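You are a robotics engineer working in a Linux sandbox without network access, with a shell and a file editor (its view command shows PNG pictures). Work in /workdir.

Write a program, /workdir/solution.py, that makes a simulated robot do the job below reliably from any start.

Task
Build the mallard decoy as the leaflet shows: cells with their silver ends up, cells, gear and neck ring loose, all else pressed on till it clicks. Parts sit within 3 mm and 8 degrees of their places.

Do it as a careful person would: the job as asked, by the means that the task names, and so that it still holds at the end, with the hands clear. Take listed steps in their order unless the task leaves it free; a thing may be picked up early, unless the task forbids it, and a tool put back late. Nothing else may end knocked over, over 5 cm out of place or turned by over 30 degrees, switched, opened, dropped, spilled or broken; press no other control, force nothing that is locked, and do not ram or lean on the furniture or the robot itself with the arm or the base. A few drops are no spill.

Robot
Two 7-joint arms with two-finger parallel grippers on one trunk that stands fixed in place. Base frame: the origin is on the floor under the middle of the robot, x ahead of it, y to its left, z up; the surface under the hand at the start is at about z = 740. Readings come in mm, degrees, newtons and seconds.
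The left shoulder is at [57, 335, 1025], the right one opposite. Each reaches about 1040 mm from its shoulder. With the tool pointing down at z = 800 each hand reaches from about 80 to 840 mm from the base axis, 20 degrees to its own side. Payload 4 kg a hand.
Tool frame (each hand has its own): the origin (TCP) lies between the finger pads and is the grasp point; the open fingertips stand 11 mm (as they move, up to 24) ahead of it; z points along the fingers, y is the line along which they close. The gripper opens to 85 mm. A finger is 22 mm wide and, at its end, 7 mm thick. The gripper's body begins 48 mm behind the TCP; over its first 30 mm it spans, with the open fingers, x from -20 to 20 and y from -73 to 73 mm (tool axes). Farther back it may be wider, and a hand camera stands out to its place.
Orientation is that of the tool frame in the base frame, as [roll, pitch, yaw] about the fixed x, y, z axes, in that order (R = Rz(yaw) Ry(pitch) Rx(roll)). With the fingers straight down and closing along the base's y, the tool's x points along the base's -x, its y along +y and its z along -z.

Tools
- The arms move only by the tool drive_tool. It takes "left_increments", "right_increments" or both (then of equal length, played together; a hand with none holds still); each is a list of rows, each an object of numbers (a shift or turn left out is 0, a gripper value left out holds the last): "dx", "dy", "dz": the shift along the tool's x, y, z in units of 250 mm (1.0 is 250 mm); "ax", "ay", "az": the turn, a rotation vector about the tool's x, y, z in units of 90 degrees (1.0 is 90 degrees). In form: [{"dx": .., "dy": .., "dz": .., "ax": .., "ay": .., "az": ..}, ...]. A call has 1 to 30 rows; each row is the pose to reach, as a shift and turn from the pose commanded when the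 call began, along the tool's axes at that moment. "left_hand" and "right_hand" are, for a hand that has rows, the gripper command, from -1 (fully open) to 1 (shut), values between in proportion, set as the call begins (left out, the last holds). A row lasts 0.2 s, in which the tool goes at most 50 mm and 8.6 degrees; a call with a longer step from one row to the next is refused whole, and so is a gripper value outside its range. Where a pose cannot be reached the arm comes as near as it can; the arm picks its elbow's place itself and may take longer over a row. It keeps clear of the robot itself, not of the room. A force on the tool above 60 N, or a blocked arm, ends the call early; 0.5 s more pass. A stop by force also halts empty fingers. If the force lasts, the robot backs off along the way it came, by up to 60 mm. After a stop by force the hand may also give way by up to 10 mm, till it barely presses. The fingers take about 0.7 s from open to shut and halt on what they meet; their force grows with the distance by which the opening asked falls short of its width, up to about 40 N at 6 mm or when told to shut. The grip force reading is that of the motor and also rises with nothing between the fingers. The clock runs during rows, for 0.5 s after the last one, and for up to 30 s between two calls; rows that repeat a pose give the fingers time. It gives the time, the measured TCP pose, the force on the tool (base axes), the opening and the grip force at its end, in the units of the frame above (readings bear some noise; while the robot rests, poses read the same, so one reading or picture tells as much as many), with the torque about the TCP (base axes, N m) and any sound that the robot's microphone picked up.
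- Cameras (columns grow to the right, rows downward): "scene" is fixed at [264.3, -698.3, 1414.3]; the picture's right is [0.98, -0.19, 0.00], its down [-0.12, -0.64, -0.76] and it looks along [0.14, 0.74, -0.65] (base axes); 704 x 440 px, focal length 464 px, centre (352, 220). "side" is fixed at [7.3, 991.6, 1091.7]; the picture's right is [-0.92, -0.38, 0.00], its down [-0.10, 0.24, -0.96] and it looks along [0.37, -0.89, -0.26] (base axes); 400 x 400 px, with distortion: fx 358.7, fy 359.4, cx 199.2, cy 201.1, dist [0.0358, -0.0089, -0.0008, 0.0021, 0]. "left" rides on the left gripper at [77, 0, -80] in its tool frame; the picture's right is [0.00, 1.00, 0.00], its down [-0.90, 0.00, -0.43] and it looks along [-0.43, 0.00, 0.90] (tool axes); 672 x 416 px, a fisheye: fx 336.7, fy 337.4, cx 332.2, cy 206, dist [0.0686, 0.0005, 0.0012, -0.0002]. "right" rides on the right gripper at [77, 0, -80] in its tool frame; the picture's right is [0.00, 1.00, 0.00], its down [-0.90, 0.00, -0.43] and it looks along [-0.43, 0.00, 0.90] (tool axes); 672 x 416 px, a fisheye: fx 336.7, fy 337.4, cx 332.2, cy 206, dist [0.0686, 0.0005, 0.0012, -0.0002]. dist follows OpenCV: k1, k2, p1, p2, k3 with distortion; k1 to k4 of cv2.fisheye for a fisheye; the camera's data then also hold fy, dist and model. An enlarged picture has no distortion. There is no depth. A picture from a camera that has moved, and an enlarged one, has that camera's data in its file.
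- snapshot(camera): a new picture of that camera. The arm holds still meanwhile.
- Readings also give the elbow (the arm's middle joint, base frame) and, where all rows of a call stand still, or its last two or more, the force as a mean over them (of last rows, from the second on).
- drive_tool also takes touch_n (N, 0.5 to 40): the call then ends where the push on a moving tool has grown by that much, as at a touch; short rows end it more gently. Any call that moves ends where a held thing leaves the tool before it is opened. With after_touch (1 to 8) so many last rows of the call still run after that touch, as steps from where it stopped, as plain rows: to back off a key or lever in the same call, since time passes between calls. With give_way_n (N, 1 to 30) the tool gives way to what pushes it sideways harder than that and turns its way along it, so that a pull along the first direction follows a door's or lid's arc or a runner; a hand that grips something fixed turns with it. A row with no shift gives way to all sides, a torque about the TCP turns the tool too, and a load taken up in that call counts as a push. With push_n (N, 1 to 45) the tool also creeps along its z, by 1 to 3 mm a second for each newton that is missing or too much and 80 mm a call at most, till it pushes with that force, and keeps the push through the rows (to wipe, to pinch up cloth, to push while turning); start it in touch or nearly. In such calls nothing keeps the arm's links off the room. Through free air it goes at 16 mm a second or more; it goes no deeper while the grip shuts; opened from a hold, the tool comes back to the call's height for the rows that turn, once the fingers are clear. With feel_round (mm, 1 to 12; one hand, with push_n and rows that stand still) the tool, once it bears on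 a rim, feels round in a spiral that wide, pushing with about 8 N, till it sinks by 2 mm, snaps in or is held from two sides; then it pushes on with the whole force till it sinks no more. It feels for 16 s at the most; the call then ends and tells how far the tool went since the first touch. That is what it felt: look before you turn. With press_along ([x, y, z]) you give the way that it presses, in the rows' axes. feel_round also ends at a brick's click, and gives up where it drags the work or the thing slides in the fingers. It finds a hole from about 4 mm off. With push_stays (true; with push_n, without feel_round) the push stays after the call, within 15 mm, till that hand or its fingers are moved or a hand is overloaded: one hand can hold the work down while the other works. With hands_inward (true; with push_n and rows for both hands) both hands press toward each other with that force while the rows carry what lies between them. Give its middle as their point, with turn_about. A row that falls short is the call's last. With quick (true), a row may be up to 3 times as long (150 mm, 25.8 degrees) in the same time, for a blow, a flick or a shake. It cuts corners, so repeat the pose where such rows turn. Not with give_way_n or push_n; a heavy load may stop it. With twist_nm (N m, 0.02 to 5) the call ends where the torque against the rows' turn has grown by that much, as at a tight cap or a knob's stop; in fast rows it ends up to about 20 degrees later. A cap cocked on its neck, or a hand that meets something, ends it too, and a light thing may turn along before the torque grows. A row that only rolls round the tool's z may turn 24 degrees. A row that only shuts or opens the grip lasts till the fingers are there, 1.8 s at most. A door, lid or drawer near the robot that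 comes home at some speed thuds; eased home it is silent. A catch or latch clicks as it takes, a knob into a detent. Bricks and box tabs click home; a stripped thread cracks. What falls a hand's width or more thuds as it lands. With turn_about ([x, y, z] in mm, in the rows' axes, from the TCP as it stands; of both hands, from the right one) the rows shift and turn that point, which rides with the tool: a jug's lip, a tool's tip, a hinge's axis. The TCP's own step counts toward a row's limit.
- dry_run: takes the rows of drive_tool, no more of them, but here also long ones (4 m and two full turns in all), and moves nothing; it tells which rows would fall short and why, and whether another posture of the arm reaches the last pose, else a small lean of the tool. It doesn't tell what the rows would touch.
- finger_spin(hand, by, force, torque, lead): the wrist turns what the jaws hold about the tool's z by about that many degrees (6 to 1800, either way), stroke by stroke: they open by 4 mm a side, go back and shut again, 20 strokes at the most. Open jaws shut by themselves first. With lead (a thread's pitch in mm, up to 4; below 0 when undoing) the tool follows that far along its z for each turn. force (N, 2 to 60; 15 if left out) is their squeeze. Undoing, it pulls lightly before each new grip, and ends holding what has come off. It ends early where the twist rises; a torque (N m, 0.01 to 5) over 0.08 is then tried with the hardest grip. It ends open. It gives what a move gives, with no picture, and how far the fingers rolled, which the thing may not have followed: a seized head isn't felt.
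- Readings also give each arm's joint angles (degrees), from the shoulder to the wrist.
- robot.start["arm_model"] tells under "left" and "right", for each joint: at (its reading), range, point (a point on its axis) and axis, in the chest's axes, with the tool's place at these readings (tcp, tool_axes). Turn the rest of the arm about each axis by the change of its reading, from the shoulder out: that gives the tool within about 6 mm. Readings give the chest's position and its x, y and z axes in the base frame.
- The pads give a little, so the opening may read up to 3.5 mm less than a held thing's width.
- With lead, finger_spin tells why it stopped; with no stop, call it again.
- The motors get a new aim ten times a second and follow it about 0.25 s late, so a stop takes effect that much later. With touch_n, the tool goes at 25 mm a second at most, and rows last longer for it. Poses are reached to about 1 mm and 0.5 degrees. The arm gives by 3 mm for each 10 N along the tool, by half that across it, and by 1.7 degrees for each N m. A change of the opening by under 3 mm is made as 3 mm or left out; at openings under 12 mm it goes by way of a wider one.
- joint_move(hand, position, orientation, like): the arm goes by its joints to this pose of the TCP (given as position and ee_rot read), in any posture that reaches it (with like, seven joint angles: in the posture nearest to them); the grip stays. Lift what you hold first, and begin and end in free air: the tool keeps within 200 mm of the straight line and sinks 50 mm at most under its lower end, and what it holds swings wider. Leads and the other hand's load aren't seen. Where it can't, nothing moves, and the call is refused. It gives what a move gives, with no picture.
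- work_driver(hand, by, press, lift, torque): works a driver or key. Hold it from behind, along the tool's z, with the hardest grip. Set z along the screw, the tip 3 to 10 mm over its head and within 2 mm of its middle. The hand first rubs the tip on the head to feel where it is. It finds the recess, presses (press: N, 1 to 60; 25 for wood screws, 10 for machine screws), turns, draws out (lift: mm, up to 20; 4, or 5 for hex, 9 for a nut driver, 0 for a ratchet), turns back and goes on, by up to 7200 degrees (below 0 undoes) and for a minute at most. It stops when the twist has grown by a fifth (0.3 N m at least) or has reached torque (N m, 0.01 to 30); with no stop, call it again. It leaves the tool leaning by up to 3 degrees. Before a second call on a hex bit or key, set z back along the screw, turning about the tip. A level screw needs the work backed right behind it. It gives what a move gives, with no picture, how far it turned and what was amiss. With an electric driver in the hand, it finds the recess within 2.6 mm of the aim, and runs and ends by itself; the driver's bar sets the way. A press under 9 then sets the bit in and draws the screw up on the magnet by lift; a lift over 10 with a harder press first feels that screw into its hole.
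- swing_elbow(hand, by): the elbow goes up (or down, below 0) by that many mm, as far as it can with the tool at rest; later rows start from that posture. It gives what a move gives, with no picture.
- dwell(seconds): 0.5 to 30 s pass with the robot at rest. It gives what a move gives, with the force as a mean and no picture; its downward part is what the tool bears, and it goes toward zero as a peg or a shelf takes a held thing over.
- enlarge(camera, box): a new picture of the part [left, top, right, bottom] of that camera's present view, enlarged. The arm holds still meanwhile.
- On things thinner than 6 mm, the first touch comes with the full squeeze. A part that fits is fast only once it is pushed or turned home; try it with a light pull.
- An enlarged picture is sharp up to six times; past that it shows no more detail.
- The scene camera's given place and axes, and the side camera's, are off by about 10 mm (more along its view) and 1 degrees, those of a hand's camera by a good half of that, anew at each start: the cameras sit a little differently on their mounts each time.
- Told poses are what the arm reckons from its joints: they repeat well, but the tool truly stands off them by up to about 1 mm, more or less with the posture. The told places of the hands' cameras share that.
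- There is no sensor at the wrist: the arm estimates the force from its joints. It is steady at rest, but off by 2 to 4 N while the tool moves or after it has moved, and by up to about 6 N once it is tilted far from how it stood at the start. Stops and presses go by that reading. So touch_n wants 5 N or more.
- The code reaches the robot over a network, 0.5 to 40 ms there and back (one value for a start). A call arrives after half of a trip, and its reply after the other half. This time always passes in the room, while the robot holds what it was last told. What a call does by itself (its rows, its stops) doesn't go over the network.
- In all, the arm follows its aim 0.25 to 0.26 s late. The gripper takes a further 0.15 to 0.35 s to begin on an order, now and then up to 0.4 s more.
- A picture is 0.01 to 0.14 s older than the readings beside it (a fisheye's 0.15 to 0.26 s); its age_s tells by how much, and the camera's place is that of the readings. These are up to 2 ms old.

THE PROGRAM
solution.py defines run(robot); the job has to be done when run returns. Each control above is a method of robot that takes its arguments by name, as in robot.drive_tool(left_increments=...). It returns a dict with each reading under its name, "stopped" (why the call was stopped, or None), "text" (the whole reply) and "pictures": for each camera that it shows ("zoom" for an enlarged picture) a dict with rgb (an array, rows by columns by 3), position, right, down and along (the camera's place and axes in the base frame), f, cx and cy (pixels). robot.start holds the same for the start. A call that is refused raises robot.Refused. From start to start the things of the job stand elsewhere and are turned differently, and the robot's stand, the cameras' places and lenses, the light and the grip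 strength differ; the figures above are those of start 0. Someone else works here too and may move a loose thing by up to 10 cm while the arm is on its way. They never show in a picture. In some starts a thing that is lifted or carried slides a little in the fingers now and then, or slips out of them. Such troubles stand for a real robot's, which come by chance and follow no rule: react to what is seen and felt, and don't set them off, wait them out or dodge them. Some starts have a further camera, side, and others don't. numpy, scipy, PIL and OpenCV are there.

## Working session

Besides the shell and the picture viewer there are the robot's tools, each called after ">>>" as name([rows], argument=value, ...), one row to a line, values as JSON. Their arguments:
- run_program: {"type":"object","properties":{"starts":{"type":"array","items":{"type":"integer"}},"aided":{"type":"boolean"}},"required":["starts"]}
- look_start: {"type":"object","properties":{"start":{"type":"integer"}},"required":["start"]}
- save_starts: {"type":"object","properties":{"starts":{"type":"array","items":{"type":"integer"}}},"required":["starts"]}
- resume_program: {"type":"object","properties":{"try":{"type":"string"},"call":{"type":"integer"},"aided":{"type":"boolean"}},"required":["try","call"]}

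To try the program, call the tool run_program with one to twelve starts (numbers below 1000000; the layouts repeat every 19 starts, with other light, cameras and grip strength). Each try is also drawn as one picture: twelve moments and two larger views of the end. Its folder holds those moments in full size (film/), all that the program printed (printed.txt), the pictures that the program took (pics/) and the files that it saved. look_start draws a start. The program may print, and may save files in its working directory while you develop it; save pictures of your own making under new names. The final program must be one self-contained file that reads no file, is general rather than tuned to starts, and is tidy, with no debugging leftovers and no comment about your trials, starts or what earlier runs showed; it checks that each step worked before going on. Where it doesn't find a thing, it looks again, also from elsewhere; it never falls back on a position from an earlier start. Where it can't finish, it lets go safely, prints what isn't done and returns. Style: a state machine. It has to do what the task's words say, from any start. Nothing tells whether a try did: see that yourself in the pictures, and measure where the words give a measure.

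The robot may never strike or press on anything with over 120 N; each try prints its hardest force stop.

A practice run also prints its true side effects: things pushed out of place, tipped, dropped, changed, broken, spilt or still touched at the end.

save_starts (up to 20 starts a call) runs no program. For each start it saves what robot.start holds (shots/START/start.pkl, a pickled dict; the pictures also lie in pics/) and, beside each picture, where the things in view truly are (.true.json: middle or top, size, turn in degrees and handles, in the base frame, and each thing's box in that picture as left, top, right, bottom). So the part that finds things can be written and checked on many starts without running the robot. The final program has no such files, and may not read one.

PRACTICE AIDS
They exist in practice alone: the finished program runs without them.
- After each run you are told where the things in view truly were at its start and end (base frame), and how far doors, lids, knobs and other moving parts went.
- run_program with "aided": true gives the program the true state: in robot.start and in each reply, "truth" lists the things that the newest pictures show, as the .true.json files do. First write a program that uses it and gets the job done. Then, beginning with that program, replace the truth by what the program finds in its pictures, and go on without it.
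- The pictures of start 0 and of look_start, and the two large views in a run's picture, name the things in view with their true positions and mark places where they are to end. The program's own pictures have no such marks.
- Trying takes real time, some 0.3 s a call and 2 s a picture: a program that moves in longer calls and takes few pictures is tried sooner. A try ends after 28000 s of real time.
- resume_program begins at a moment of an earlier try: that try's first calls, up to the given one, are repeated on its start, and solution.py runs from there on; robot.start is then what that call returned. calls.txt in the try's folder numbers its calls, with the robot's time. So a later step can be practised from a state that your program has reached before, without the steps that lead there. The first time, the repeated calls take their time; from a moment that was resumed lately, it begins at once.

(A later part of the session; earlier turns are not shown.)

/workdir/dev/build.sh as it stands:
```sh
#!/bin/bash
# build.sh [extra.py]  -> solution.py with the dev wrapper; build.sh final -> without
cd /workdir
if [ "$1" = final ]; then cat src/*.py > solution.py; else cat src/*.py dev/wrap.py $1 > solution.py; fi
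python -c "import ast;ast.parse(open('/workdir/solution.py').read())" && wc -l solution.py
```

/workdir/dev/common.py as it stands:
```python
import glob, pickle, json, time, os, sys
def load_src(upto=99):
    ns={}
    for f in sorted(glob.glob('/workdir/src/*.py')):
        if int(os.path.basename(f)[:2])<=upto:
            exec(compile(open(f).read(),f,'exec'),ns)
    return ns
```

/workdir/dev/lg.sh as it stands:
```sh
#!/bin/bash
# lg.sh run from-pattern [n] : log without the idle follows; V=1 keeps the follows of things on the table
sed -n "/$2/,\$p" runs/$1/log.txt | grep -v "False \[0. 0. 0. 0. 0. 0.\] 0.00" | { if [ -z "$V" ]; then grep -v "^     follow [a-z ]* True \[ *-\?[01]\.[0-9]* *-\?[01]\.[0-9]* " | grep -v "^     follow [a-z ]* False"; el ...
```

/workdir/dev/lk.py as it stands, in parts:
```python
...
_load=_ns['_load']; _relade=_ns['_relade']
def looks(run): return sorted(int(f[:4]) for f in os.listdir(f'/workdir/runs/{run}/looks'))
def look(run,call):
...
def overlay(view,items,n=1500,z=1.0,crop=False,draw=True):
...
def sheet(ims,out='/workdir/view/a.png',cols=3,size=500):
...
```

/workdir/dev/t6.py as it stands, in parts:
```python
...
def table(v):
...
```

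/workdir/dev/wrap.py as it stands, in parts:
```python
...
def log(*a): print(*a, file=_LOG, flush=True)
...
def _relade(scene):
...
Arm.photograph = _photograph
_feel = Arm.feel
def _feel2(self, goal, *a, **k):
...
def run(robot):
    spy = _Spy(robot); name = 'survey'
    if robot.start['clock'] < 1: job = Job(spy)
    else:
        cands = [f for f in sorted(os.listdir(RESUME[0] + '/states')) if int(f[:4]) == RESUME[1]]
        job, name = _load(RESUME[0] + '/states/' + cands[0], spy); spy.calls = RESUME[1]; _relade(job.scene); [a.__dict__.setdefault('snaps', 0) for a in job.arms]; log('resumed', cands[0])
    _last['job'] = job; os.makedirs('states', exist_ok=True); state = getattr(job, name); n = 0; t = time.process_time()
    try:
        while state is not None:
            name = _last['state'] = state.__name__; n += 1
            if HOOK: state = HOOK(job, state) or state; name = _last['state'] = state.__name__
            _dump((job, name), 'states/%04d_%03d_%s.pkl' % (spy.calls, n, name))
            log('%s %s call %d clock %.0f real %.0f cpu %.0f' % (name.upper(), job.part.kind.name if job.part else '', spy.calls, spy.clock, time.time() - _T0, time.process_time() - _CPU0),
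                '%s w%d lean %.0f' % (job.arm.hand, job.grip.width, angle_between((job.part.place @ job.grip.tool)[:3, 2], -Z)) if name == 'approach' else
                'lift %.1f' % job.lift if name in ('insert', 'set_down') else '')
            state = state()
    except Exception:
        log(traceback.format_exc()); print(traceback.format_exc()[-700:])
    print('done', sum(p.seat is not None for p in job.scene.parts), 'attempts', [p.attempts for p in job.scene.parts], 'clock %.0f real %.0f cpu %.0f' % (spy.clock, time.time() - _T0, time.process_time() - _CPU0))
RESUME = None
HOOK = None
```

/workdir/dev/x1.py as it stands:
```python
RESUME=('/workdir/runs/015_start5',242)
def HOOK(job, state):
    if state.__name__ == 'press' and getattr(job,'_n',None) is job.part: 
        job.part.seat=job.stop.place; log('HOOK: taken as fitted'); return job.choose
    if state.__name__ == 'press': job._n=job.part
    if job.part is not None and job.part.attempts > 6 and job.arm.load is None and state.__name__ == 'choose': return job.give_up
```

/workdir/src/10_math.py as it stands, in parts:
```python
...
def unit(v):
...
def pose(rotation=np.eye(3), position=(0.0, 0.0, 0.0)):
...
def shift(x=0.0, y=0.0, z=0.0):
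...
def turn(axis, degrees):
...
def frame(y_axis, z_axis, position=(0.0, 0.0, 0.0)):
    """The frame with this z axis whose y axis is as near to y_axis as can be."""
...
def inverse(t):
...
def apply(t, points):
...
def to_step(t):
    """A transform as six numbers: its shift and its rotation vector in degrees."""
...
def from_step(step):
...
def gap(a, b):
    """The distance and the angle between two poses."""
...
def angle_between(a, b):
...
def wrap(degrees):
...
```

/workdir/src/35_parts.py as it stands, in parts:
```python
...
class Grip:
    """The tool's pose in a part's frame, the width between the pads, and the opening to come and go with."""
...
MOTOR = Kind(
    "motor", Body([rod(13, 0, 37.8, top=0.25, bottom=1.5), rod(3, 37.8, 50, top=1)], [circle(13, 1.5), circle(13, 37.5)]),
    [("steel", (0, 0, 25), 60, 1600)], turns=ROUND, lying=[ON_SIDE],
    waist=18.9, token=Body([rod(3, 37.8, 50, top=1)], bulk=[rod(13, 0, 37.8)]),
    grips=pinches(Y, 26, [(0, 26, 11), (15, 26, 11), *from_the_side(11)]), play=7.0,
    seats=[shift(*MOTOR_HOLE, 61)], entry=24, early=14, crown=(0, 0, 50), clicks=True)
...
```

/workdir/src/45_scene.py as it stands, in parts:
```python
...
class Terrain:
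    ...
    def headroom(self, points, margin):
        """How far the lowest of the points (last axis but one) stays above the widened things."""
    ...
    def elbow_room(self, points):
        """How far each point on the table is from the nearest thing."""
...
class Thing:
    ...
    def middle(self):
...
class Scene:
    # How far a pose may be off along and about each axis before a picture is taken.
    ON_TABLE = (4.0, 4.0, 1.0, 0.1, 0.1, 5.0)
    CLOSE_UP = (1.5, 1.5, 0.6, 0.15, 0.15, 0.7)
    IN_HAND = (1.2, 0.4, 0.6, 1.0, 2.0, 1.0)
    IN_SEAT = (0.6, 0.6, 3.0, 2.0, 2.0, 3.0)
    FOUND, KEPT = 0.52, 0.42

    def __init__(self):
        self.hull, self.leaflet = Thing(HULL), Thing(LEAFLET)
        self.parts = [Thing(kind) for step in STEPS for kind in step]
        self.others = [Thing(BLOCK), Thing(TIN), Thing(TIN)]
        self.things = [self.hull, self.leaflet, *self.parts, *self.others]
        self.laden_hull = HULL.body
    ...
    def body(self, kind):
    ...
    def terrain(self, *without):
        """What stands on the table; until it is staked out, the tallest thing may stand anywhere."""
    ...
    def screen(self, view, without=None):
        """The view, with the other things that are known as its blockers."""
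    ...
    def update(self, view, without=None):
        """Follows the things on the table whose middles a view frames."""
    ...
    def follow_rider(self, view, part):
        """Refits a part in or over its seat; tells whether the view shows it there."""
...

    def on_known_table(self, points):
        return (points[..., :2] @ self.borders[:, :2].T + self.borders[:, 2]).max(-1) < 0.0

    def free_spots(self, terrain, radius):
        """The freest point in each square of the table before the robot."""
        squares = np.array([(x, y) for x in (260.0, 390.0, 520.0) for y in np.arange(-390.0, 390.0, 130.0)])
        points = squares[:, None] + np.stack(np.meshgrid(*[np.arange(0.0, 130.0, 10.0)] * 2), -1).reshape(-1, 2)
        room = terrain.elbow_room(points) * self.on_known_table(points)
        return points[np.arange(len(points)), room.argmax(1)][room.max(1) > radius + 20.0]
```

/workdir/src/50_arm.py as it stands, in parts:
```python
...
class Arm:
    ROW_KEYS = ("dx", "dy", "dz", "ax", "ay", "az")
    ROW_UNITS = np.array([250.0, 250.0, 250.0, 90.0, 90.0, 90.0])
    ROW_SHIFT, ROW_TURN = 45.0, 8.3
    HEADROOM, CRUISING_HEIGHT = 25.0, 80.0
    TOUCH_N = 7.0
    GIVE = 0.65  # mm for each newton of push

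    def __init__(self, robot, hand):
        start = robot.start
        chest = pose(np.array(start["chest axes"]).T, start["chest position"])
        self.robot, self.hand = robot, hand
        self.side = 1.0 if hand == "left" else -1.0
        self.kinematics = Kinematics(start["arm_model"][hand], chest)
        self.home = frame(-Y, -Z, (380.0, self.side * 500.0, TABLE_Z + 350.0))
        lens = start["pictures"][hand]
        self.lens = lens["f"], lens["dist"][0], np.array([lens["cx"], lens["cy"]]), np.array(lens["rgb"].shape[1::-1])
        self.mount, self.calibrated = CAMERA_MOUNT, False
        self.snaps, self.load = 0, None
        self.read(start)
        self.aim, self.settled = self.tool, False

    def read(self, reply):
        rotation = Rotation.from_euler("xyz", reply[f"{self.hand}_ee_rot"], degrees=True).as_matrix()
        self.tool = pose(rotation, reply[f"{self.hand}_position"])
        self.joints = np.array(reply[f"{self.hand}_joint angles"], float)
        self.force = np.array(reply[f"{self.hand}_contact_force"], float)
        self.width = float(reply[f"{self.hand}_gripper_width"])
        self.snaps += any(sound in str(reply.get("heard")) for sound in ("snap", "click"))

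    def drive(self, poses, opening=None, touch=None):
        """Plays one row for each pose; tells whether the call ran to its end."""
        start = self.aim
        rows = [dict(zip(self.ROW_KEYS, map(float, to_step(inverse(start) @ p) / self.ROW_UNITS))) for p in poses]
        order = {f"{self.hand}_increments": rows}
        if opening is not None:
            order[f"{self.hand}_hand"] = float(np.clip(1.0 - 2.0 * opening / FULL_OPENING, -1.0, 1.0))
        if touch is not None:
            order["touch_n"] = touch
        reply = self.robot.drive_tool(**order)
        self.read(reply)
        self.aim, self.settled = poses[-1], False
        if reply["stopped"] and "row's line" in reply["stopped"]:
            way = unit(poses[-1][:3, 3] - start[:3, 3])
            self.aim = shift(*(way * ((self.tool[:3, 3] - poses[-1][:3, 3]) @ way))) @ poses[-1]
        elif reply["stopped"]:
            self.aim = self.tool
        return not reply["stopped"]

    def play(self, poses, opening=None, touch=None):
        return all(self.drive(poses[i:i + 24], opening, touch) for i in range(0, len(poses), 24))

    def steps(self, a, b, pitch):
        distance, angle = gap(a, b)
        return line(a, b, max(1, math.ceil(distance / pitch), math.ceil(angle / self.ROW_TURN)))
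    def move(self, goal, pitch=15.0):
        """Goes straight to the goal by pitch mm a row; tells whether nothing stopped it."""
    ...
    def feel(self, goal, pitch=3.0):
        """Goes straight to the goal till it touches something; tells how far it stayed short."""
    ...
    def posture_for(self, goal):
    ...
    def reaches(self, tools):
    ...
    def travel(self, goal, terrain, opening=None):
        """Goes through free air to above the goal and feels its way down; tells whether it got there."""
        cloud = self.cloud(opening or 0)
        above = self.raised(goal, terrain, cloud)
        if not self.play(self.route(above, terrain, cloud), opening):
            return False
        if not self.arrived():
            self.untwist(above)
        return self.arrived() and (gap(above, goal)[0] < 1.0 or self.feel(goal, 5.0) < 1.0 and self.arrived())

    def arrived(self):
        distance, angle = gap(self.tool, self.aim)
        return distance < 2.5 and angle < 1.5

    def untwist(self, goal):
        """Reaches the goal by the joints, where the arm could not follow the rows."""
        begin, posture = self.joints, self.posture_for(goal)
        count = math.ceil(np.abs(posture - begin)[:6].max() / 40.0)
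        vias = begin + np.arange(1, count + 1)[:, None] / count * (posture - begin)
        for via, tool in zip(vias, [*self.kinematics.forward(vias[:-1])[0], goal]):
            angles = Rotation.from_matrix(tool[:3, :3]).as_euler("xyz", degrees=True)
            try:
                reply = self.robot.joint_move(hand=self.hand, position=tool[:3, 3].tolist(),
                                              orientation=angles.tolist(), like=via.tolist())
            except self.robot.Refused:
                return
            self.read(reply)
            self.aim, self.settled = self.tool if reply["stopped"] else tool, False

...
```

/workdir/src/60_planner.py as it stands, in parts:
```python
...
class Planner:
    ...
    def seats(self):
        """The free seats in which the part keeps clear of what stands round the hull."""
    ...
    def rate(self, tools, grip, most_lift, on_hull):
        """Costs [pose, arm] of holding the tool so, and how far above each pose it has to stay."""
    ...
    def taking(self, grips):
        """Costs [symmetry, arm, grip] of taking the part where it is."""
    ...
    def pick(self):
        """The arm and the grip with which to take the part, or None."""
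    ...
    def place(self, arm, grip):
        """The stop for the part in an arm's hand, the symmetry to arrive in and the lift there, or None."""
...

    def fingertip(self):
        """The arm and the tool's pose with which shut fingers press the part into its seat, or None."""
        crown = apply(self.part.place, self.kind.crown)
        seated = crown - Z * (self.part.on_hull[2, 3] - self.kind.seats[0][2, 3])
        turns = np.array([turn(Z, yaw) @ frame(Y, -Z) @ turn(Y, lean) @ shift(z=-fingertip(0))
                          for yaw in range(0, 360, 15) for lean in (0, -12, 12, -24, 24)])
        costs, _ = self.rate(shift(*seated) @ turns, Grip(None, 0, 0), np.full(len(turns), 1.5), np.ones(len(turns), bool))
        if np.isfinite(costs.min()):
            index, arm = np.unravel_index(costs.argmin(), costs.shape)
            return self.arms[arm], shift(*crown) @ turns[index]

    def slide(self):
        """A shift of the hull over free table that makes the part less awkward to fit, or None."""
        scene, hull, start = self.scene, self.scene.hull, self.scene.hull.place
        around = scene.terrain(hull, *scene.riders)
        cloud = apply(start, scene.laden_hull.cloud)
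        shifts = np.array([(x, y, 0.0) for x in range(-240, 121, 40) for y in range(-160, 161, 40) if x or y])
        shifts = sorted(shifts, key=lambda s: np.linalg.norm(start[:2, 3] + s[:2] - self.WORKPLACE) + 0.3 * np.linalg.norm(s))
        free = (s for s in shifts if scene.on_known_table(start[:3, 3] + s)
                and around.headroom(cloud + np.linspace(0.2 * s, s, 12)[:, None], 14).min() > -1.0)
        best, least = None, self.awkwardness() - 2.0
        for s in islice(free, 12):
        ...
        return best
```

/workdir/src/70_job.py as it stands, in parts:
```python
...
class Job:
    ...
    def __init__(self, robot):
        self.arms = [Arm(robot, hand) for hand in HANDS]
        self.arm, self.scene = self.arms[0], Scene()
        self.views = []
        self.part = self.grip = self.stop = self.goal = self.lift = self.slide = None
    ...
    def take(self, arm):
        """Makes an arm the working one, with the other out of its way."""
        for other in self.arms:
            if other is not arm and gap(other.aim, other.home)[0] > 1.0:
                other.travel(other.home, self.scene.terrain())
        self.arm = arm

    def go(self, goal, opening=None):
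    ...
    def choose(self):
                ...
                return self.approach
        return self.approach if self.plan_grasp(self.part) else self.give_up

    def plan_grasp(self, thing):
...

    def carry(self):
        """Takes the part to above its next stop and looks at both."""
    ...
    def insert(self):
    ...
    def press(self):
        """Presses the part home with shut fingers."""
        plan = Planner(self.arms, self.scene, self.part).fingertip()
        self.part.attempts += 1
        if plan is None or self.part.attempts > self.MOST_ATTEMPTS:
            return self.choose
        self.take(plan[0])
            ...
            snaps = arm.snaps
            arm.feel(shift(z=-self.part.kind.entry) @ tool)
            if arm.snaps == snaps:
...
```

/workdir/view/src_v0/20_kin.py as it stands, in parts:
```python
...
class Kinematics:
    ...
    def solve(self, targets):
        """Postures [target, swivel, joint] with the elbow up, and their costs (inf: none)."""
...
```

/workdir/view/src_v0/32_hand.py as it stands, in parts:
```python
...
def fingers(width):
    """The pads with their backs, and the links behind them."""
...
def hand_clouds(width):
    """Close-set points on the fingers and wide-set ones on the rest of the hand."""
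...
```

```bash
cd /workdir && cat >> dev/lk.py <<'E'
E
python - <<'E'
p='/workdir/dev/lk.py'; s=open(p).read()
s=s.replace("def looks(run)","""def state(run,pat):
    job,name=_load(sorted(glob.glob(f'/workdir/runs/{run}/states/*{pat}*'))[0]); _relade(job.scene); return job
def looks(run)""")
open(p,'w').write(s)
E
cat > dev/t12.py <<'E'
import sys; sys.path.insert(0,'/workdir/dev')
from lk import *
job=state('016_start5','give_up')
part=job.part; print(part.kind.name,to_step(part.place),part.seen)
P=Planner(job.arms,job.scene,part); print(len(P.grips)); print(P.taking(P.grips).min((0,1))); print(P.pick())
for g in P.grips[14::2]:
    tools=(part.place@MOTOR.symmetries)@g.tool; ok=np.abs(tools[:,2,1])<.2; ok&=tools[:,2,2]<-.3
    pads,rest=hand_clouds(g.opening)
    for t in tools[ok]:
        pp=apply(t,pads+Z*(fingertip(g.width)-fingertip(g.opening))); print(g.opening,'%.0f'%angle_between(t[:3,2],-Z),'tip %.1f'%(pp[:,2].min()-740),P.terrain.headroom(pp,2),P.terrain.headroom(apply(t,rest),8),[a.reaches(t) for a in job.arms])
print([ (t.kind.name,to_step(t.place)) for t in job.scene.others])
E
python dev/t12.py
```

```text
motor [335.6  292.51 753.17 -68.94  69.5   68.94] True
42
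[inf inf inf inf inf inf inf inf inf inf inf inf inf inf inf inf inf inf inf inf inf inf inf inf inf inf inf inf inf inf inf inf inf inf inf inf inf inf inf inf inf inf]
None
31 60 tip 2.2 -10.30509654413197 -6.166051042121694 [array([ True]), array([False])]
31 60 tip 2.2 -9.755436221798277 -24.188228345130483 [array([ True]), array([False])]
31 45 tip 2.2 -8.603849991229026 2.6873997768666413 [array([ True]), array([False])]
31 45 tip 2.2 -7.826368366070255 2.6873997768666413 [array([ True]), array([False])]
31 30 tip 2.2 -7.595983848753917 10.07780548473636 [array([ True]), array([False])]
31 30 tip 2.2 -6.643988090816947 10.07780548473636 [array([ True]), array([False])]
31 0 tip 2.2 -8.954948517271873 18.588104942639347 [array([ True]), array([ True])]
31 0 tip 2.2 -8.955325376459427 18.588104942639347 [array([ True]), array([ True])]
31 30 tip 2.2 -6.639906109417325 10.088647435578082 [array([ True]), array([ True])]
31 30 tip 2.2 -6.639906109417325 10.088647435578082 [array([ True]), array([ True])]
[('drilled block', array([385.5 , 290.83, 738.96,  -0.01,  -0.02,  90.33])), ('tin', array([ 880.23, -508.67,  739.51,   -0.  ,   -0.  ,    2.36])), ('tin', array([ 920.36, -418.67,  739.45,   -0.01,   -0.  ,   -2.42]))]
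```

```bash
cd /workdir && python - <<'E'
p='src/60_planner.py'; s=open(p).read()
old=s[s.index('    def fingertip('):s.index('    def slide(')]
new='''    def fingertip(self, start, way):
        """The arm and the tool's pose with which shut fingers go that way from a point, or None."""
        tools = np.array([shift(*start) @ turn(Z, yaw) @ frame(Y, -Z) @ turn(Y, lean) @ shift(z=-fingertip(0))
                          for yaw in range(0, 360, 15) for lean in (0, -12, 12, -24, 24)])
        costs = sum(self.rate(shift(*(share * way)) @ tools, Grip(None, 0, 0), np.full(len(tools), 1.5), np.ones(len(tools), bool))[0]
                    for share in (0.0, 0.5, 1.0))
        if np.isfinite(costs.min()):
            index, arm = np.unravel_index(costs.argmin(), costs.shape)
            return self.arms[arm], tools[index]

    def tow(self):
        """The arm, the pose of shut fingers on the part, and the way that draws it into the open; or None."""
        points = apply(self.part.place, self.kind.body.skin)
        top = np.r_[self.part.middle[:2], points[np.linalg.norm((points - self.part.middle)[:, :2], axis=1) < 11.0, 2].max()]
        ways = np.array([apply(turn(Z, yaw), 35.0 * X) for yaw in range(0, 360, 20)])
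        cloud = apply(self.part.place, self.kind.body.cloud)
        room = self.terrain.elbow_room(cloud + ways[:, None, None] * np.array([0.3, 0.6, 1.0])[:, None, None]).min(2).sum(1)
        inward = self.scene.overstep(top + ways) <= max(self.scene.overstep(top), 0.0)
        for way in ways[np.argsort(-room * inward)[:4]]:
            plan = self.fingertip(top, way)
            if plan is not None:
                return *plan, way

'''
s=s.replace(old,new)
s=s.replace("if scene.on_known_table(start[:3, 3] + s)","if scene.overstep(start[:3, 3] + s) < 0.0")
open(p,'w').write(s)
p='src/45_scene.py'; s=open(p).read()
s=s.replace('''    def on_known_table(self, points):
        return (points[..., :2] @ self.borders[:, :2].T + self.borders[:, 2]).max(-1) < 0.0
''','''    def overstep(self, points):
        """How far each point lies outside of the ground that is known to be table."""
        return (points[..., :2] @ self.borders[:, :2].T + self.borders[:, 2]).max(-1)
''').replace("* self.on_known_table(points)","* (self.overstep(points) < 0.0)")
open(p,'w').write(s)
p='src/70_job.py'; s=open(p).read()
s=s.replace('''        return self.approach if self.plan_grasp(self.part) else self.give_up
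''','''        return self.approach if self.plan_grasp(self.part) else self.tow
''')
s=s.replace('''    def carry(self):''','''    def tow(self):
        """Draws a part that can't be gripped into the open, under the tips of the shut fingers."""
        part = self.part
        plan = Planner(self.arms, self.scene, part).tow() if part.on_table else None
        if plan is None:
            return self.give_up
        arm, tool, way = plan
        self.take(arm)
        if self.go(shift(z=12.0) @ tool, 0.0) and arm.feel(shift(z=-5.0) @ tool) < 9.0:
            bearing = shift(z=arm.tool[2, 3] - tool[2, 3] - 5.0 * arm.GIVE) @ tool
            arm.play([bearing, *arm.steps(bearing, shift(*way) @ bearing, 4.0)])
            part.place = shift(*way) @ part.place
        arm.move(shift(z=25.0) @ arm.aim, 8.0)
        part.seen = False
        return self.choose

    def carry(self):''')
s=s.replace('''        plan = Planner(self.arms, self.scene, self.part).fingertip()
        self.part.attempts += 1
        if plan is None or self.part.attempts > self.MOST_ATTEMPTS:
''','''        part = self.part
        proud = part.on_hull[2, 3] - self.stop.place[2, 3]
        plan = Planner(self.arms, self.scene, part).fingertip(apply(part.place, part.kind.crown), -proud * Z)
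        part.attempts += 1
        if plan is None or part.attempts > self.MOST_ATTEMPTS:
''').replace("-self.part.kind.entry) @ tool)","-part.kind.entry) @ tool)")
open(p,'w').write(s)
E
dev/build.sh dev/x1.py
```

```text
1906 solution.py
```

>>> resume_program(try="015_start5", call=242, aided=true)

```text
start 5: the program ran to its end; ended at 518 s after 95 calls; force stops 0; side effects: none; picture: runs/017_start5/film.png
truly, at the start (base frame, mm): decoy hull middle [590.0, 77.0, 802.0], turned 136.0 degrees; orange cell middle [438.0, 293.0, 765.0], turned -115.0 degrees; orange cell middle [480.0, 322.0, 765.0], turned -94.0 degrees; orange cell middle [338.0, 433.0, 765.0], turned 81.0 degrees; orange cell middle [422.0, 408.0, 765.0], turned 139.0 degrees; red drive gear middle [394.0, 127.0, 744.0], turned -107.0 degrees; white neck ring middle [465.0, -243.0, 744.0], turned 165.0 degrees; yellow cell lid middle [586.0, 509.0, 746.0], turned 4.0 degrees; wing motor middle [327.0, 346.0, 753.0], turned 81.0 degrees; blue receiver middle [748.0, 311.0, 748.0], turned -108.0 degrees; decoy back middle [605.0, 340.0, 776.0], turned -90.0 degrees; green drake head middle [620.0, -149.0, 757.0], turned 25.0 degrees; decoy tail middle [505.0, -413.0, 755.0], turned -14.0 degrees; left decoy wing middle [667.0, -302.0, 750.0], turned -89.0 degrees; right decoy wing middle [443.0, -158.0, 750.0], turned -82.0 degrees; drilled block middle [385.0, 290.0, 751.0], turned -90.0 degrees
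truly, at the end (base frame, mm): decoy hull middle [590.0, 77.0, 802.0], turned 136.0 degrees; orange cell middle [635.0, 55.0, 826.0], turned 95.0 degrees; orange cell middle [614.0, 33.0, 826.0], turned 153.0 degrees; orange cell middle [617.0, 73.0, 826.0], turned 125.0 degrees; orange cell middle [594.0, 51.0, 826.0], turned 118.0 degrees; red drive gear middle [394.0, 127.0, 744.0], turned -107.0 degrees; white neck ring middle [465.0, -243.0, 744.0], turned 165.0 degrees; yellow cell lid middle [615.0, 53.0, 849.0], turned 136.0 degrees; wing motor middle [580.0, 87.0, 826.0], turned 130.0 degrees; blue receiver middle [556.0, 110.0, 821.0], turned 136.0 degrees; decoy back middle [605.0, 340.0, 776.0], turned -90.0 degrees; green drake head middle [620.0, -149.0, 757.0], turned 25.0 degrees; decoy tail middle [505.0, -413.0, 755.0], turned -14.0 degrees; left decoy wing middle [667.0, -302.0, 750.0], turned -89.0 degrees; right decoy wing middle [443.0, -158.0, 750.0], turned -82.0 degrees; drilled block middle [385.0, 290.0, 751.0], turned -90.0 degrees
Not done: gear, back, neck ring, tail, head, left wing, right wing
done 7 attempts [1, 1, 1, 1, 1, 9, 3, 0, 0, 0, 0, 0, 0, 0] clock 518 real 168 cpu 12
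```

```bash
cd /workdir
dev/lg.sh 017_start5 "resumed" 170
```

```text
resumed 0242_005_choose.pkl
CHOOSE motor call 242 clock 375 real 0 cpu 0 
 243 d l n13 [ 278.2 342.9 1060. ] F [-0.7 -0.3 0.1] w 34.8 
 245 look r300 [326.93 346.12 740. ]
TOW motor call 245 clock 380 real 6 cpu 3 
 246 d l n5 [ 379.8 499.9 1089.6] F [-1.2 -0.5 -1.2] w 34.8 
 247 d r n24 [334.1 312.7 843.8] F [ 0.5 -0.7 0.8] w 0.0 
 248 d r n9 T [334. 312.2 800.8] F [-0.2 -0.1 0.2] w 0.0 
 249 d r n6 T [334.9 312.5 791.4] F [-0.5 0. 1.4] w 0.0 TOUCH 6
 250 d r n10 [329.2 346.9 791.1] F [ 0.6 -2.1 5.8] w 0.0 
 251 d r n4 [328.2 346.9 813.1] F [ 0.1 -1.5 -0.2] w 0.0 
CHOOSE motor call 251 clock 397 real 21 cpu 3 
 252 d r n24 [ 431.8 -469.4 1078.4] F [ 0. -0.6 0.2] w 0.0 
 253 d r n2 [ 379.8 -499.8 1090.3] F [-0.5 -0.5 -0.2] w 0.0 
 254 d l n5 [ 281.5 347.7 1059.2] F [-1. -0.3 -0.6] w 34.8 
 256 look r300 [329.23 352.13 740. ]
APPROACH motor call 256 clock 406 real 30 cpu 4 left w26 lean 60
 257 d l n13 [330.5 458.4 862.8] F [-1.3 -1.4 0.9] w 34.8 
 259 look r108 [329.31 372.42 763.39]
GRASP motor call 259 clock 412 real 36 cpu 4 
 260 d l n4 [331.7 397.9 840.1] F [0.4 0.3 1.9] w 34.8 
 261 d l n13 T [332.1 397.8 776.6] F [-1.4 0. 2.3] w 34.8 
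 263 look r53 [329.46 371.7 762.48]
 264 d l n7 T [332. 371.8 762. ] F [-1.5 0. 2.2] w 34.8 
 265 d l n1 [332. 371.8 762. ] F [-1.3 -0.1 2.3] w 26.0 
 266 d l n4 [331.4 371.7 787.2] F [-0.3 -0.3 0.8] w 26.0 
CARRY motor call 266 clock 422 real 45 cpu 5 
 267 d l n24 [502.5 227.5 918. ] F [-2.1 0.4 -1.7] w 25.5 
 268 d l n7 [522.8 145.4 935. ] F [-1.3 0.6 0. ] w 25.5 
 270 look r150 [580.37 87.72 824.62]
 follow_load motor True [ 0.14 0.12 0.56 -0.42 -0.38 0.7 ] 0.76/0.77/177 0.77/0.77/174 0.77/0.77/175
INSERT motor call 270 clock 431 real 57 cpu 5 lift 4.0
 271 d l n2 [575.5 94.8 925.7] F [-1.5 0.1 2. ] w 25.5 
 272 d l n10 T [575.6 96.1 878.8] F [-0.7 0.2 0.3] w 25.5 
 felt: height 31.0 off [2.32 1.38]
 274 look r68 [579.9 87.74 824.8 ]
 follow_load motor True [-0.01 0.03 0.05 -0.08 0.11 0.1 ] 0.82/0.77/177 0.82/0.77/177 0.82/0.77/174
 follow_hull hull True [ 0.14 -0.52 -0.33 0.02 0. -0.08] 0.81/0.35/903
CHOOSE motor call 274 clock 436 real 64 cpu 6 
CARRY motor call 274 clock 436 real 64 cpu 6 
 275 d l n3 [523.8 145. 935.8] F [-1.3 -1.4 0.4] w 25.5 
 277 look r150 [580.05 87.21 824.47]
 follow_load motor True [-0.02 -0.03 0.13 -0.01 0.03 0.07] 0.76/0.77/177 0.76/0.78/178 0.76/0.77/175
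INSERT motor call 277 clock 439 real 68 cpu 6 lift 3.8
 278 d l n2 [575.2 95.4 926. ] F [-1.3 -1.2 0.6] w 25.5 
 279 d l n10 T [575.5 95.3 878.9] F [0.1 0. 0. ] w 25.5 
 felt: height 31.0 off [2.15 0.59]
 281 look r68 [580.05 87.49 824.82]
 follow_load motor True [ 0. 0.02 -0.05 0.01 0.04 -0.06] 0.82/0.77/177 0.82/0.77/177 0.81/0.77/179
 follow_hull hull True [-0.08 -0.35 -0.11 0. -0.01 -0.04] 0.81/0.34/899
 282 d l n2 [575.9 95.5 874.8] F [-0.1 -0.3 -0.2] w 25.5 
 283 d l n9 T [574.9 95.1 871.3] F [-1.1 -0.4 0.5] w 25.5 TOUCH 5
 felt: height 23.6 off [1.66 0.76]
 284 d l n2 [575. 95.5 879.3] F [ 0.1 -0.3 -0.7] w 25.5 
CHOOSE motor call 284 clock 447 real 80 cpu 7 
CARRY motor call 284 clock 447 real 80 cpu 7 
 285 d l n3 [523.3 146. 935.9] F [ 0.3 -0.3 0. ] w 25.5 
 287 look r150 [579.97 87.14 824.7 ]
 follow_load motor True [ 0.05 -0.12 -0.03 0.11 0.22 -0.08] 0.76/0.77/178 0.77/0.77/177 0.76/0.77/177
INSERT motor call 287 clock 450 real 85 cpu 7 lift 3.7
 288 d l n2 [574.7 95.8 925.5] F [-1. 0.9 0.4] w 25.5 
 289 d l n10 T [575.5 95.9 878.2] F [-1.6 -0.4 0.6] w 25.5 
 felt: height 30.3 off [2.36 1.04]
 291 look r68 [579.96 87.57 824.97]
 follow_load motor True [ 0.09 0.03 -0.15 -0. 0.05 -0.04] 0.82/0.77/178 0.82/0.77/176 0.78/0.77/179
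 follow_hull hull True [ 0.08 -0.54 -0.11 0.01 0. -0.08] 0.81/0.35/910
CHOOSE motor call 291 clock 455 real 91 cpu 8 
CARRY motor call 291 clock 455 real 91 cpu 8 
 292 d l n3 [523.4 145.4 936. ] F [ 0.3 -0.7 -0.4] w 25.5 
 294 look r150 [580.06 87.04 824.86]
 follow_load motor True [-0.01 0.01 0.03 -0.01 -0.02 0.01] 0.76/0.77/177 0.76/0.77/176 0.76/0.77/178
INSERT motor call 294 clock 458 real 96 cpu 9 lift 3.8
 295 d l n2 [575.4 94.6 925. ] F [-0.6 -0.1 0.5] w 25.5 
 296 d l n10 T [575.4 95.7 878.6] F [ 0.9 -0.1 -0.6] w 25.5 
 felt: height 31.0 off [2.12 1.07]
 298 look r68 [580.05 87.43 824.72]
 follow_load motor True [-0.02 -0. -0.02 0.01 -0.01 -0.04] 0.82/0.77/177 0.81/0.77/178 0.82/0.77/176
 follow_hull hull True [ 0.05 -0.13 -0.18 0. -0. -0.05] 0.81/0.34/908
CHOOSE motor call 298 clock 463 real 103 cpu 9 
CARRY motor call 298 clock 463 real 103 cpu 9 
 299 d l n3 [522.7 145.8 935.7] F [-0.9 0.1 0.1] w 25.5 
 301 look r150 [580.11 87.3 824.54]
 follow_load motor True [-0.05 -0.02 0.1 -0.01 -0.04 0.02] 0.76/0.77/178 0.77/0.77/176 0.76/0.78/179
INSERT motor call 301 clock 466 real 108 cpu 10 lift 3.8
 302 d l n2 [575.2 95.5 925.7] F [-1.2 -0.8 0.7] w 25.5 
 303 d l n10 T [575.5 95.7 878.2] F [-0.5 -0.1 1. ] w 25.5 
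 felt: height 30.4 off [2.43 0.76]
 305 look r68 [579.87 87.68 824.86]
 follow_load motor True [ 0.08 -0.01 -0.12 0.02 0.05 -0.04] 0.82/0.77/177 0.82/0.77/178 0.83/0.77/175
 follow_hull hull True [ 0.17 -0.48 -0.3 0.01 -0. -0.08] 0.81/0.34/906
CHOOSE motor call 305 clock 471 real 115 cpu 10 
CARRY motor call 305 clock 471 real 115 cpu 10 
 306 d l n3 [523. 145.7 935.4] F [-0.3 0.5 -0.7] w 25.5 
 308 look r150 [580.05 87.2 824.56]
 follow_load motor True [-0.06 0.01 0.07 -0.02 -0.05 0.02] 0.76/0.77/177 0.76/0.77/175 0.75/0.77/179
INSERT motor call 308 clock 474 real 119 cpu 11 lift 3.8
 309 d l n2 [575.6 96. 925.2] F [-1. -0.7 0. ] w 25.5 
 310 j l n0 [573.1 94.6 926.9] F [-2. 0.6 0. ] w 25.5 
 311 d l n10 T [573.3 94.8 879.7] F [-0.9 -0.2 1.4] w 25.5 
 felt: height 32.1 off [0.24 0.03]
 313 look r68 [579.82 87.54 824.64]
 follow_load motor True [ 0.04 -0. -0.07 0.01 0.01 -0.06] 0.82/0.77/177 0.82/0.77/176 0.81/0.77/178
 follow_hull hull True [ 0.35 -0.46 0.09 0.01 -0.01 -0.02] 0.80/0.35/913
 314 d l n2 [573.5 94.7 875.8] F [-0.7 -0.1 1.1] w 25.5 
 315 d l n9 T [573.8 94.1 851.9] F [-0.4 -0.4 0.7] w 25.5 
 felt: height 4.3 off [ 0.37 -0.14]
RELEASE motor call 315 clock 484 real 132 cpu 11 
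 316 d l n1 [573.7 94.2 851.8] F [-0.6 0. 0.2] w 35.6 
 317 d l n4 [564. 103.6 873.7] F [0.4 0.4 1.3] w 35.6 
CHECK motor call 317 clock 486 real 135 cpu 11 
 318 d l n2 [550.4 118.2 950.6] F [-1.4 -0.9 0.3] w 35.6 
 320 look r108 [580.17 87.07 825.73]
 follow_rider motor True [ 0.18 0.03 0.77 0.03 0.63 -0.02] 0.83/0.59/149 0.84/0.59/148
PRESS motor call 320 clock 489 real 138 cpu 11 
 321 d l n24 [562.7 76.6 918.2] F [-2.4 -1.1 -0.5] w 0.0 
 322 d l n16 [581.3 87. 902.9] F [-1.6 -0.1 -0.7] w 0.0 
 323 d l n3 T [581. 86.8 887.4] F [-1. -0.1 -0.3] w 0.0 
 324 d l n12 T [581.3 86.3 876.4] F [-1.1 0.5 0.6] w 0.0 TOUCH 7
 325 d l n2 [581.5 86.2 876.3] F [-1.8 1.2 6.1] w 0.0 
 326 d l n2 [581.4 86.1 876.2] F [-2.1 1.6 12.1] w 0.0 
 327 d l n2 [581.6 86.3 876.1] F [-3.5 1.5 18.5] w 0.0 
 328 d l n2 [581.5 86.1 876. ] F [-3.5 2.9 24.2] w 0.0 
 329 d l n2 [581.9 86.4 875.9] F [-3.3 2.9 29.8] w 0.0 
 330 d l n2 [580.7 87. 875. ] F [-6.3 3.2 34.2] w 0.0 ['heard: snap']
 331 d l n3 [580.7 87.1 875.2] F [-2.1 0.3 0.8] w 0.0 
 pressed None 
 332 d l n2 [581.1 86.7 895.6] F [-0.8 -1. -0.6] w 0.0 
CHECK motor call 332 clock 510 real 160 cpu 12 
 333 d l n2 [561.6 81.6 956.4] F [-0.7 -1.2 -1. ] w 0.0 
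 335 look r108 [580.8 87.28 826.79]
 follow_rider motor True [ 0.17 0.46 -4.67 -2.07 1.38 0.28] 0.87/0.63/159 0.88/0.63/160
GIVE_UP motor call 335 clock 512 real 163 cpu 12 
FINISH motor call 335 clock 512 real 163 cpu 12 
 336 d l n23 [ 380.3 500.1 1089.5] F [-1.9 0. -0.1] w 0.0 
 337 d r n1 [ 379.8 -500.1 1090.3] F [ 0.9 -1. 0.1] w 0.0 
```

```bash
cd /workdir && sed -n 1,3p runs/017_start5/calls.txt | cut -c1-400; ls runs/017_start5; cat > dev/t12.py <<'E'
import sys; sys.path.insert(0,'/workdir/dev')
from lk import *
for c in (274,281,313):
    job=state('017_start5','%04d'%c) if c!=281 and c!=313 else state('017_start5','%04d'%(284 if c==281 else 315)); a=job.arm; print(c,a.joints, a.posture_for(a.aim))
print(a.kinematics.limits.T)
ims=[]
for c in (320,335):
    d=look('017_start5',c); v,sc=d['view'],d['scene']; part=[p for p in sc.parts if p.kind is MOTOR][0]
    sc.update(v); sc.follow_rider(v,part); print(to_step(part.on_hull), angle_between(v.camera[:3,3]-part.middle,Z))
    sc.screen(v,part); ims.append(overlay(v,[(MOTOR.body,part.place)],n=500,z=3,crop=True)); ims.append(overlay(v,[(MOTOR.body,sc.hull.place@MOTOR.seats[0])],n=500,z=3,crop=True))
sheet(ims,cols=4,size=400)
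E
python dev/t12.py
```

```text
1 5.4 s drive_tool
2 6.1 s drive_tool
3 11.5 s drive_tool
calls.txt
film
film.png
log.txt
looks
pics
printed.txt
solution.py
states
274 [ 32.4  32.1  21.7 108.2 -63.   28.  -98.9] [ 42.97  36.02  37.7  107.65 -72.71  36.71 -93.03]
281 [ 31.6  32.   20.6 108.4 -63.   27.5 -99.2] [ 42.9   36.04  37.69 107.76 -73.19  36.81 -92.56]
313 [  10.9   34.8   -9.1  109.2  -41.4   12.5 -114.8] [ 41.39  38.95  35.56 109.39 -80.71  35.14 -84.78]
[[-175. -126. -175.    2. -175. -117. -175.]
 [ 175.  126.  175.  145.  175.  117.  175.]]
[ 15.82  -0.03  61.77  -0.98   0.05 179.97] 42.71898548175344
[  15.83   -0.46   56.33    2.16    3.24 -179.68] 23.528082882103977
```

View /workdir/view/a.png

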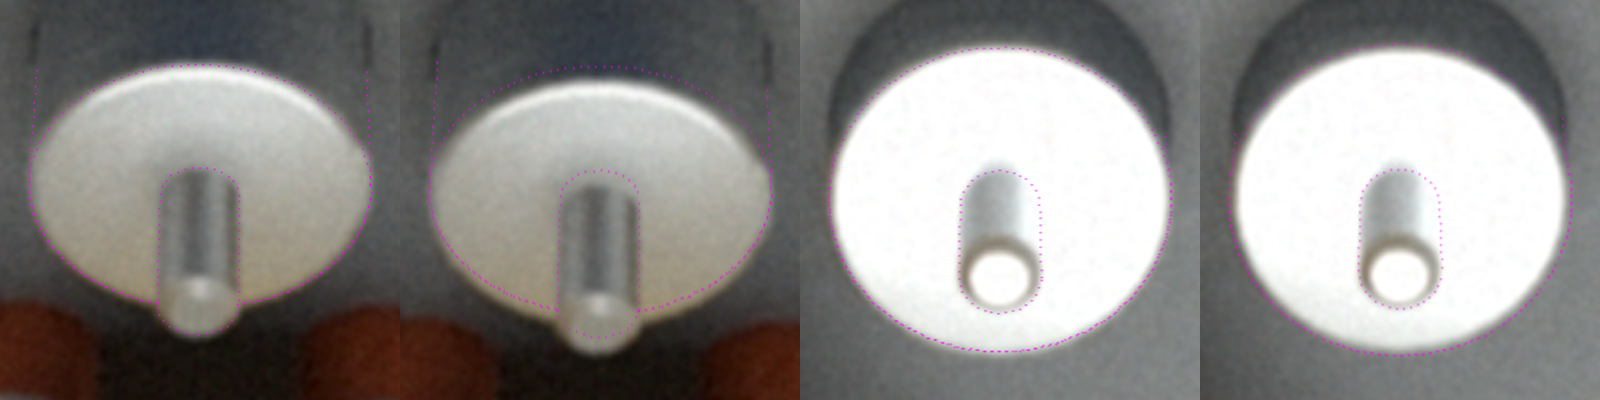

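```bash
cd /workdir && cat > dev/t13.py <<'E'
import sys; sys.path.insert(0,'/workdir/dev')
from lk import *
import lk
for run in sys.argv[1:]:
  last=None
  for f in sorted(glob.glob(f'runs/{run}/states/*')):
    c=os.path.basename(f)[:4]
    if c==last: continue
    last=c
    job,n=lk._load(f); a=job.arm
    d=to_step(a.tool@inverse(a.aim))[3:]
    print(run[:3],c,n[:7],a.hand[0],(a.tool-a.aim)[:3,3],d)
E
python dev/t13.py 011_start5 | head -44 | awk 'NR%3==0'; python dev/t13.py 014_start5 015_start5 017_start5 | head -40
```

```text
011 0026 calibra r [-0.41  0.93  0.41] [ 0.16  0.07 -0.08]
011 0046 carry l [-0.66 -0.36  0.06] [0.   0.   0.01]
011 0061 check l [-0.12 -0.26  0.5 ] [-0.18  0.12  0.06]
011 0074 carry l [-0.58 -0.44 -0.03] [-0.12  0.08 -0.23]
011 0089 check l [0.11 0.21 0.  ] [-0.11 -0.09 -0.01]
011 0102 carry l [-0.39  0.18  0.25] [-0.1  -0.02  0.05]
011 0117 check l [-0.11 -0.41  0.4 ] [ 0.18 -0.   -0.12]
011 0130 carry l [-0.25 -0.43  0.42] [-0.16 -0.03  0.12]
011 0141 check l [ 0.18 -0.25  0.01] [-0.12  0.13 -0.03]
011 0154 carry l [ 0.22 -0.12  0.67] [-0.08  0.1  -0.04]
011 0183 check l [ 0.65 -0.89  0.6 ] [-0.03  0.11  0.01]
011 0207 press l [ 0.21 -0.79 -0.45] [-0.11  0.02  0.15]
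011 0248 check l [ 0.59 -1.35 -0.69] [ 0.03 -0.1   0.2 ]
011 0272 press l [-0.38 -1.    0.19] [0.17 0.15 0.1 ]
014 0175 choose l [-0.19 -0.27  0.11] [-0.04  0.15 -0.13]
014 0179 grasp l [ 0.25 -0.06  0.66] [-0.11  0.15  0.04]
014 0186 carry l [ 0.21 -0.12 -1.12] [-0.12  0.25 -0.07]
014 0194 choose l [ 0.04  0.13 -0.32] [-0.09 -0.09 -0.06]
014 0195 approac r [-0.9  0.  -0.3] [ 0.1 -0.2 -0.1]
014 0198 grasp r [ 0.43 -0.63  0.37] [-0.18  0.07 -0.04]
014 0205 carry r [-0.12  0.1   0.77] [-0.2  -0.06 -0.12]
014 0208 insert r [ 0.54 -0.17 -0.13] [-0.16 -0.06  0.05]
014 0214 release r [-0.19  0.05  1.13] [-0.05 -0.21  0.06]
014 0216 check r [ 0.25 -0.52  0.48] [-0.05 -0.21  0.06]
014 0219 press r [-0.42 -0.43  0.42] [-0.06  0.04  0.  ]
014 0231 check l [-0.06  0.   -0.66] [0.07 0.12 0.1 ]
014 0234 choose l [-0.23 -0.53 -0.56] [0.05 0.16 0.16]
014 0338 give_up r [-0.34  0.11  1.06] [-0.14 -0.09  0.35]
015 0231 check l [-0.06  0.   -0.66] [0.07 0.12 0.1 ]
015 0234 choose l [-0.13  0.17 -0.76] [0.06 0.25 0.02]
015 0238 grasp l [ 0.35 -0.14 -0.2 ] [-0.02  0.09  0.23]
015 0242 choose l [ 0.24 -0.39 -0.14] [-0.04  0.09  0.17]
015 0245 give_up l [ 0.2   0.2  -0.42] [-0.06 -0.08  0.09]
017 0242 choose l [ 0.24 -0.39 -0.14] [-0.04  0.09  0.17]
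017 0245 tow l [-0.   -0.2  -0.02] [0.02 0.18 0.27]
017 0251 choose r [ 0.24 -0.49 -0.05] [ 0.05 -0.21  0.06]
017 0256 approac l [ 0.72 -0.47 -0.82] [ 0.22 -0.05  0.1 ]
017 0259 grasp l [ 1.16 -0.47 -0.17] [ 0.11 -0.2   0.3 ]
017 0266 carry l [ 1.89  0.4  -0.3 ] [ 0.14 -0.26  0.17]
017 0270 insert l [ 1.44  0.29 -0.78] [ 0.17 -0.27 -0.02]
017 0274 choose l [ 2.22  1.08 -0.45] [ 0.21 -0.27 -0.01]
017 0277 insert l [ 1.84  0.01 -0.93] [ 0.22 -0.37  0.08]
017 0284 choose l [ 1.76  1.16 -0.43] [ 0.04 -0.15  0.38]
017 0287 insert l [ 1.63  0.76 -0.98] [-0.1  -0.18  0.42]
017 0291 choose l [ 2.26  1.04 -0.85] [ 0.2  -0.06  0.28]
017 0294 insert l [ 1.98  0.49 -0.94] [-0.01 -0.12 -0.01]
017 0298 choose l [ 2.12  1.17 -1.24] [ 0.12 -0.19  0.29]
017 0301 insert l [ 1.52  0.61 -0.9 ] [-0.09 -0.01  0.45]
017 0305 choose l [ 2.33  0.56 -1.02] [ 0.06 -0.1   0.38]
017 0308 insert l [ 1.49  0.53 -1.25] [-0.18 -0.23  0.05]
017 0315 release l [ 0.37 -0.14  0.5 ] [ 0.11 -0.04  0.09]
017 0317 check l [-0.22  0.15 -0.2 ] [ 0.11 -0.04  0.09]
017 0320 press l [ 0.5   0.09 -0.31] [ 0.05 -0.04  0.18]
017 0332 check l [ 0.12 -0.38  0.19] [-0.07 -0.12  0.1 ]
```

```bash
cd /workdir && python - <<'E'
p='src/50_arm.py'; s=open(p).read()
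s=s.replace('''    GIVE = 0.65  # mm for each newton of push
''','''    GIVE = 0.65  # mm for each newton of push
    SCATTER = np.array([0.4, 0.4, 0.4, 0.12, 0.12, 0.12])  # of the poses that are reached
''')
s=s.replace('''        self.snaps, self.load = 0, None
        self.read(start)
        self.aim, self.settled = self.tool, False
''','''        self.snaps, self.load, self.other, self.settled = 0, None, None, False
        self.halted(start)
''')
s=s.replace('''        self.width = float(reply[f"{self.hand}_gripper_width"])
        self.snaps += any(sound in str(reply.get("heard")) for sound in ("snap", "click"))
''','''        self.width = float(reply[f"{self.hand}_gripper_width"])

    def halted(self, reply):
        """A stop leaves the commanded pose, from which all rows count, about where the tool stands."""
        self.read(reply)
        self.aim, self.certainty = self.tool, np.zeros((6, 6))
        self.reckon()

    def reckon(self):
        """Draws the commanded pose toward the poses that were reached in free air since the last stop."""
        rows = np.eye(6)
        rows[:3, 3:] = np.radians(np.cross(np.eye(3), self.aim[:3, 3])).T
        rows /= self.SCATTER[:, None]
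        miss = np.r_[(self.tool - self.aim)[:3, 3], to_step(self.tool @ inverse(self.aim))[3:]] / self.SCATTER
        self.certainty = 0.95 * self.certainty + rows.T @ rows
        self.aim = from_step(np.linalg.solve(self.certainty, rows.T @ miss)) @ self.aim

    def moved(self, reply, goal):
        """Takes in the reply to a move; tells whether the move ran to its end."""
        self.read(reply)
        self.aim, self.settled = goal, False
        self.snaps += any(sound in str(reply.get("heard")) for sound in ("snap", "click"))
        if reply["stopped"]:
            self.halted(reply)
            self.other.halted(reply)
        return not reply["stopped"]
''')
old=s[s.index('        reply = self.robot.drive_tool(**order)'):s.index('    def play(')]
new='''        reply = self.robot.drive_tool(**order)
        if not self.moved(reply, poses[-1]) and "row's line" in reply["stopped"]:
            way, goal = unit(poses[-1][:3, 3] - start[:3, 3]), poses[-1][:3, 3]
            self.aim = pose(self.aim[:3, :3], goal + way * ((self.tool[:3, 3] - goal) @ way))
        return not reply["stopped"]

'''
s=s.replace(old,new)
s=s.replace('''    def arrived(self):
        distance, angle = gap(self.tool, self.aim)
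        return distance < 2.5 and angle < 1.5
''','''    def arrived(self):
        """Whether the tool stands where it was sent, in free air."""
        distance, angle = gap(self.tool, self.aim)
        if distance < 2.5 and angle < 1.5:
            self.reckon()
        return distance < 2.5 and angle < 1.5
''')
s=s.replace('''        if not self.arrived():
            self.untwist(above)
        return self.arrived() and (gap(above, goal)[0] < 1.0 or self.feel(goal, 5.0) < 1.0 and self.arrived())
''','''        if not self.arrived() and not self.untwist(above):
            return False
        return gap(above, goal)[0] < 1.0 or self.feel(goal, 5.0) < 1.0 and self.arrived()
''')
s=s.replace('''        """Reaches the goal by the joints, where the arm could not follow the rows."""''','''        """Goes to the goal by the joints, where the arm could not follow the rows; tells whether it got there."""''')
s=s.replace('''                return
            self.read(reply)
            self.aim, self.settled = self.tool if reply["stopped"] else tool, False
''','''                return False
            if not self.moved(reply, tool):
                return False
        return self.arrived()
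''')
open(p,'w').write(s)
p='src/70_job.py'; s=open(p).read()
s=s.replace('''        self.arm, self.scene = self.arms[0], Scene()
''','''        self.arms[0].other, self.arms[1].other = self.arms[::-1]
        self.arm, self.scene = self.arms[0], Scene()
''')
s=s.replace('''        for other in self.arms:
            if other is not arm and gap(other.aim, other.home)[0] > 1.0:
                other.travel(other.home, self.scene.terrain())
''','''        if gap(arm.other.aim, arm.other.home)[0] > 10.0:
            arm.other.travel(arm.other.home, self.scene.terrain())
''')
open(p,'w').write(s)
p='src/45_scene.py'; s=open(p).read()
s=s.replace("IN_SEAT = (0.6, 0.6, 3.0, 2.0, 2.0, 3.0)","IN_SEAT = (0.4, 0.4, 2.0, 0.5, 0.5, 3.0)")
open(p,'w').write(s)
p='dev/wrap.py'; s=open(p).read()
s=s.replace("[a.__dict__.setdefault('snaps', 0) for a in job.arms];","PATCH and PATCH(job, robot);")
s=s.replace("HOOK = None\n","HOOK = None\nPATCH = None\n")
s=s.replace('''_feel = Arm.feel''','''_reckon = Arm.reckon
def _reckon2(self):
    d = (self.tool - self.aim)[:3, 3]; _reckon(self)
    if np.linalg.norm(d) > 1.3: log('     MISS', d)
Arm.reckon = _reckon2
_feel = Arm.feel''')
open(p,'w').write(s)
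E
cat > dev/x1.py <<'E'
RESUME=('/workdir/runs/017_start5',332)
def PATCH(job, robot):
    job.arms[0].other, job.arms[1].other = job.arms[::-1]
    for a in job.arms: a.halted(robot.start)
    for p in job.scene.parts: p.attempts = min(p.attempts, 1)
def HOOK(job, state):
    if state.__name__ == 'press' and getattr(job,'_n',None) is job.part: 
        job.part.seat=job.stop.place; log('HOOK: taken as fitted'); return job.choose
    if state.__name__ == 'press': job._n=job.part
    if job.part is not None and job.part.attempts > 6 and job.part.seat is None and state.__name__ == 'choose': return job.give_up
E
dev/build.sh dev/x1.py
```

```text
1940 solution.py
```

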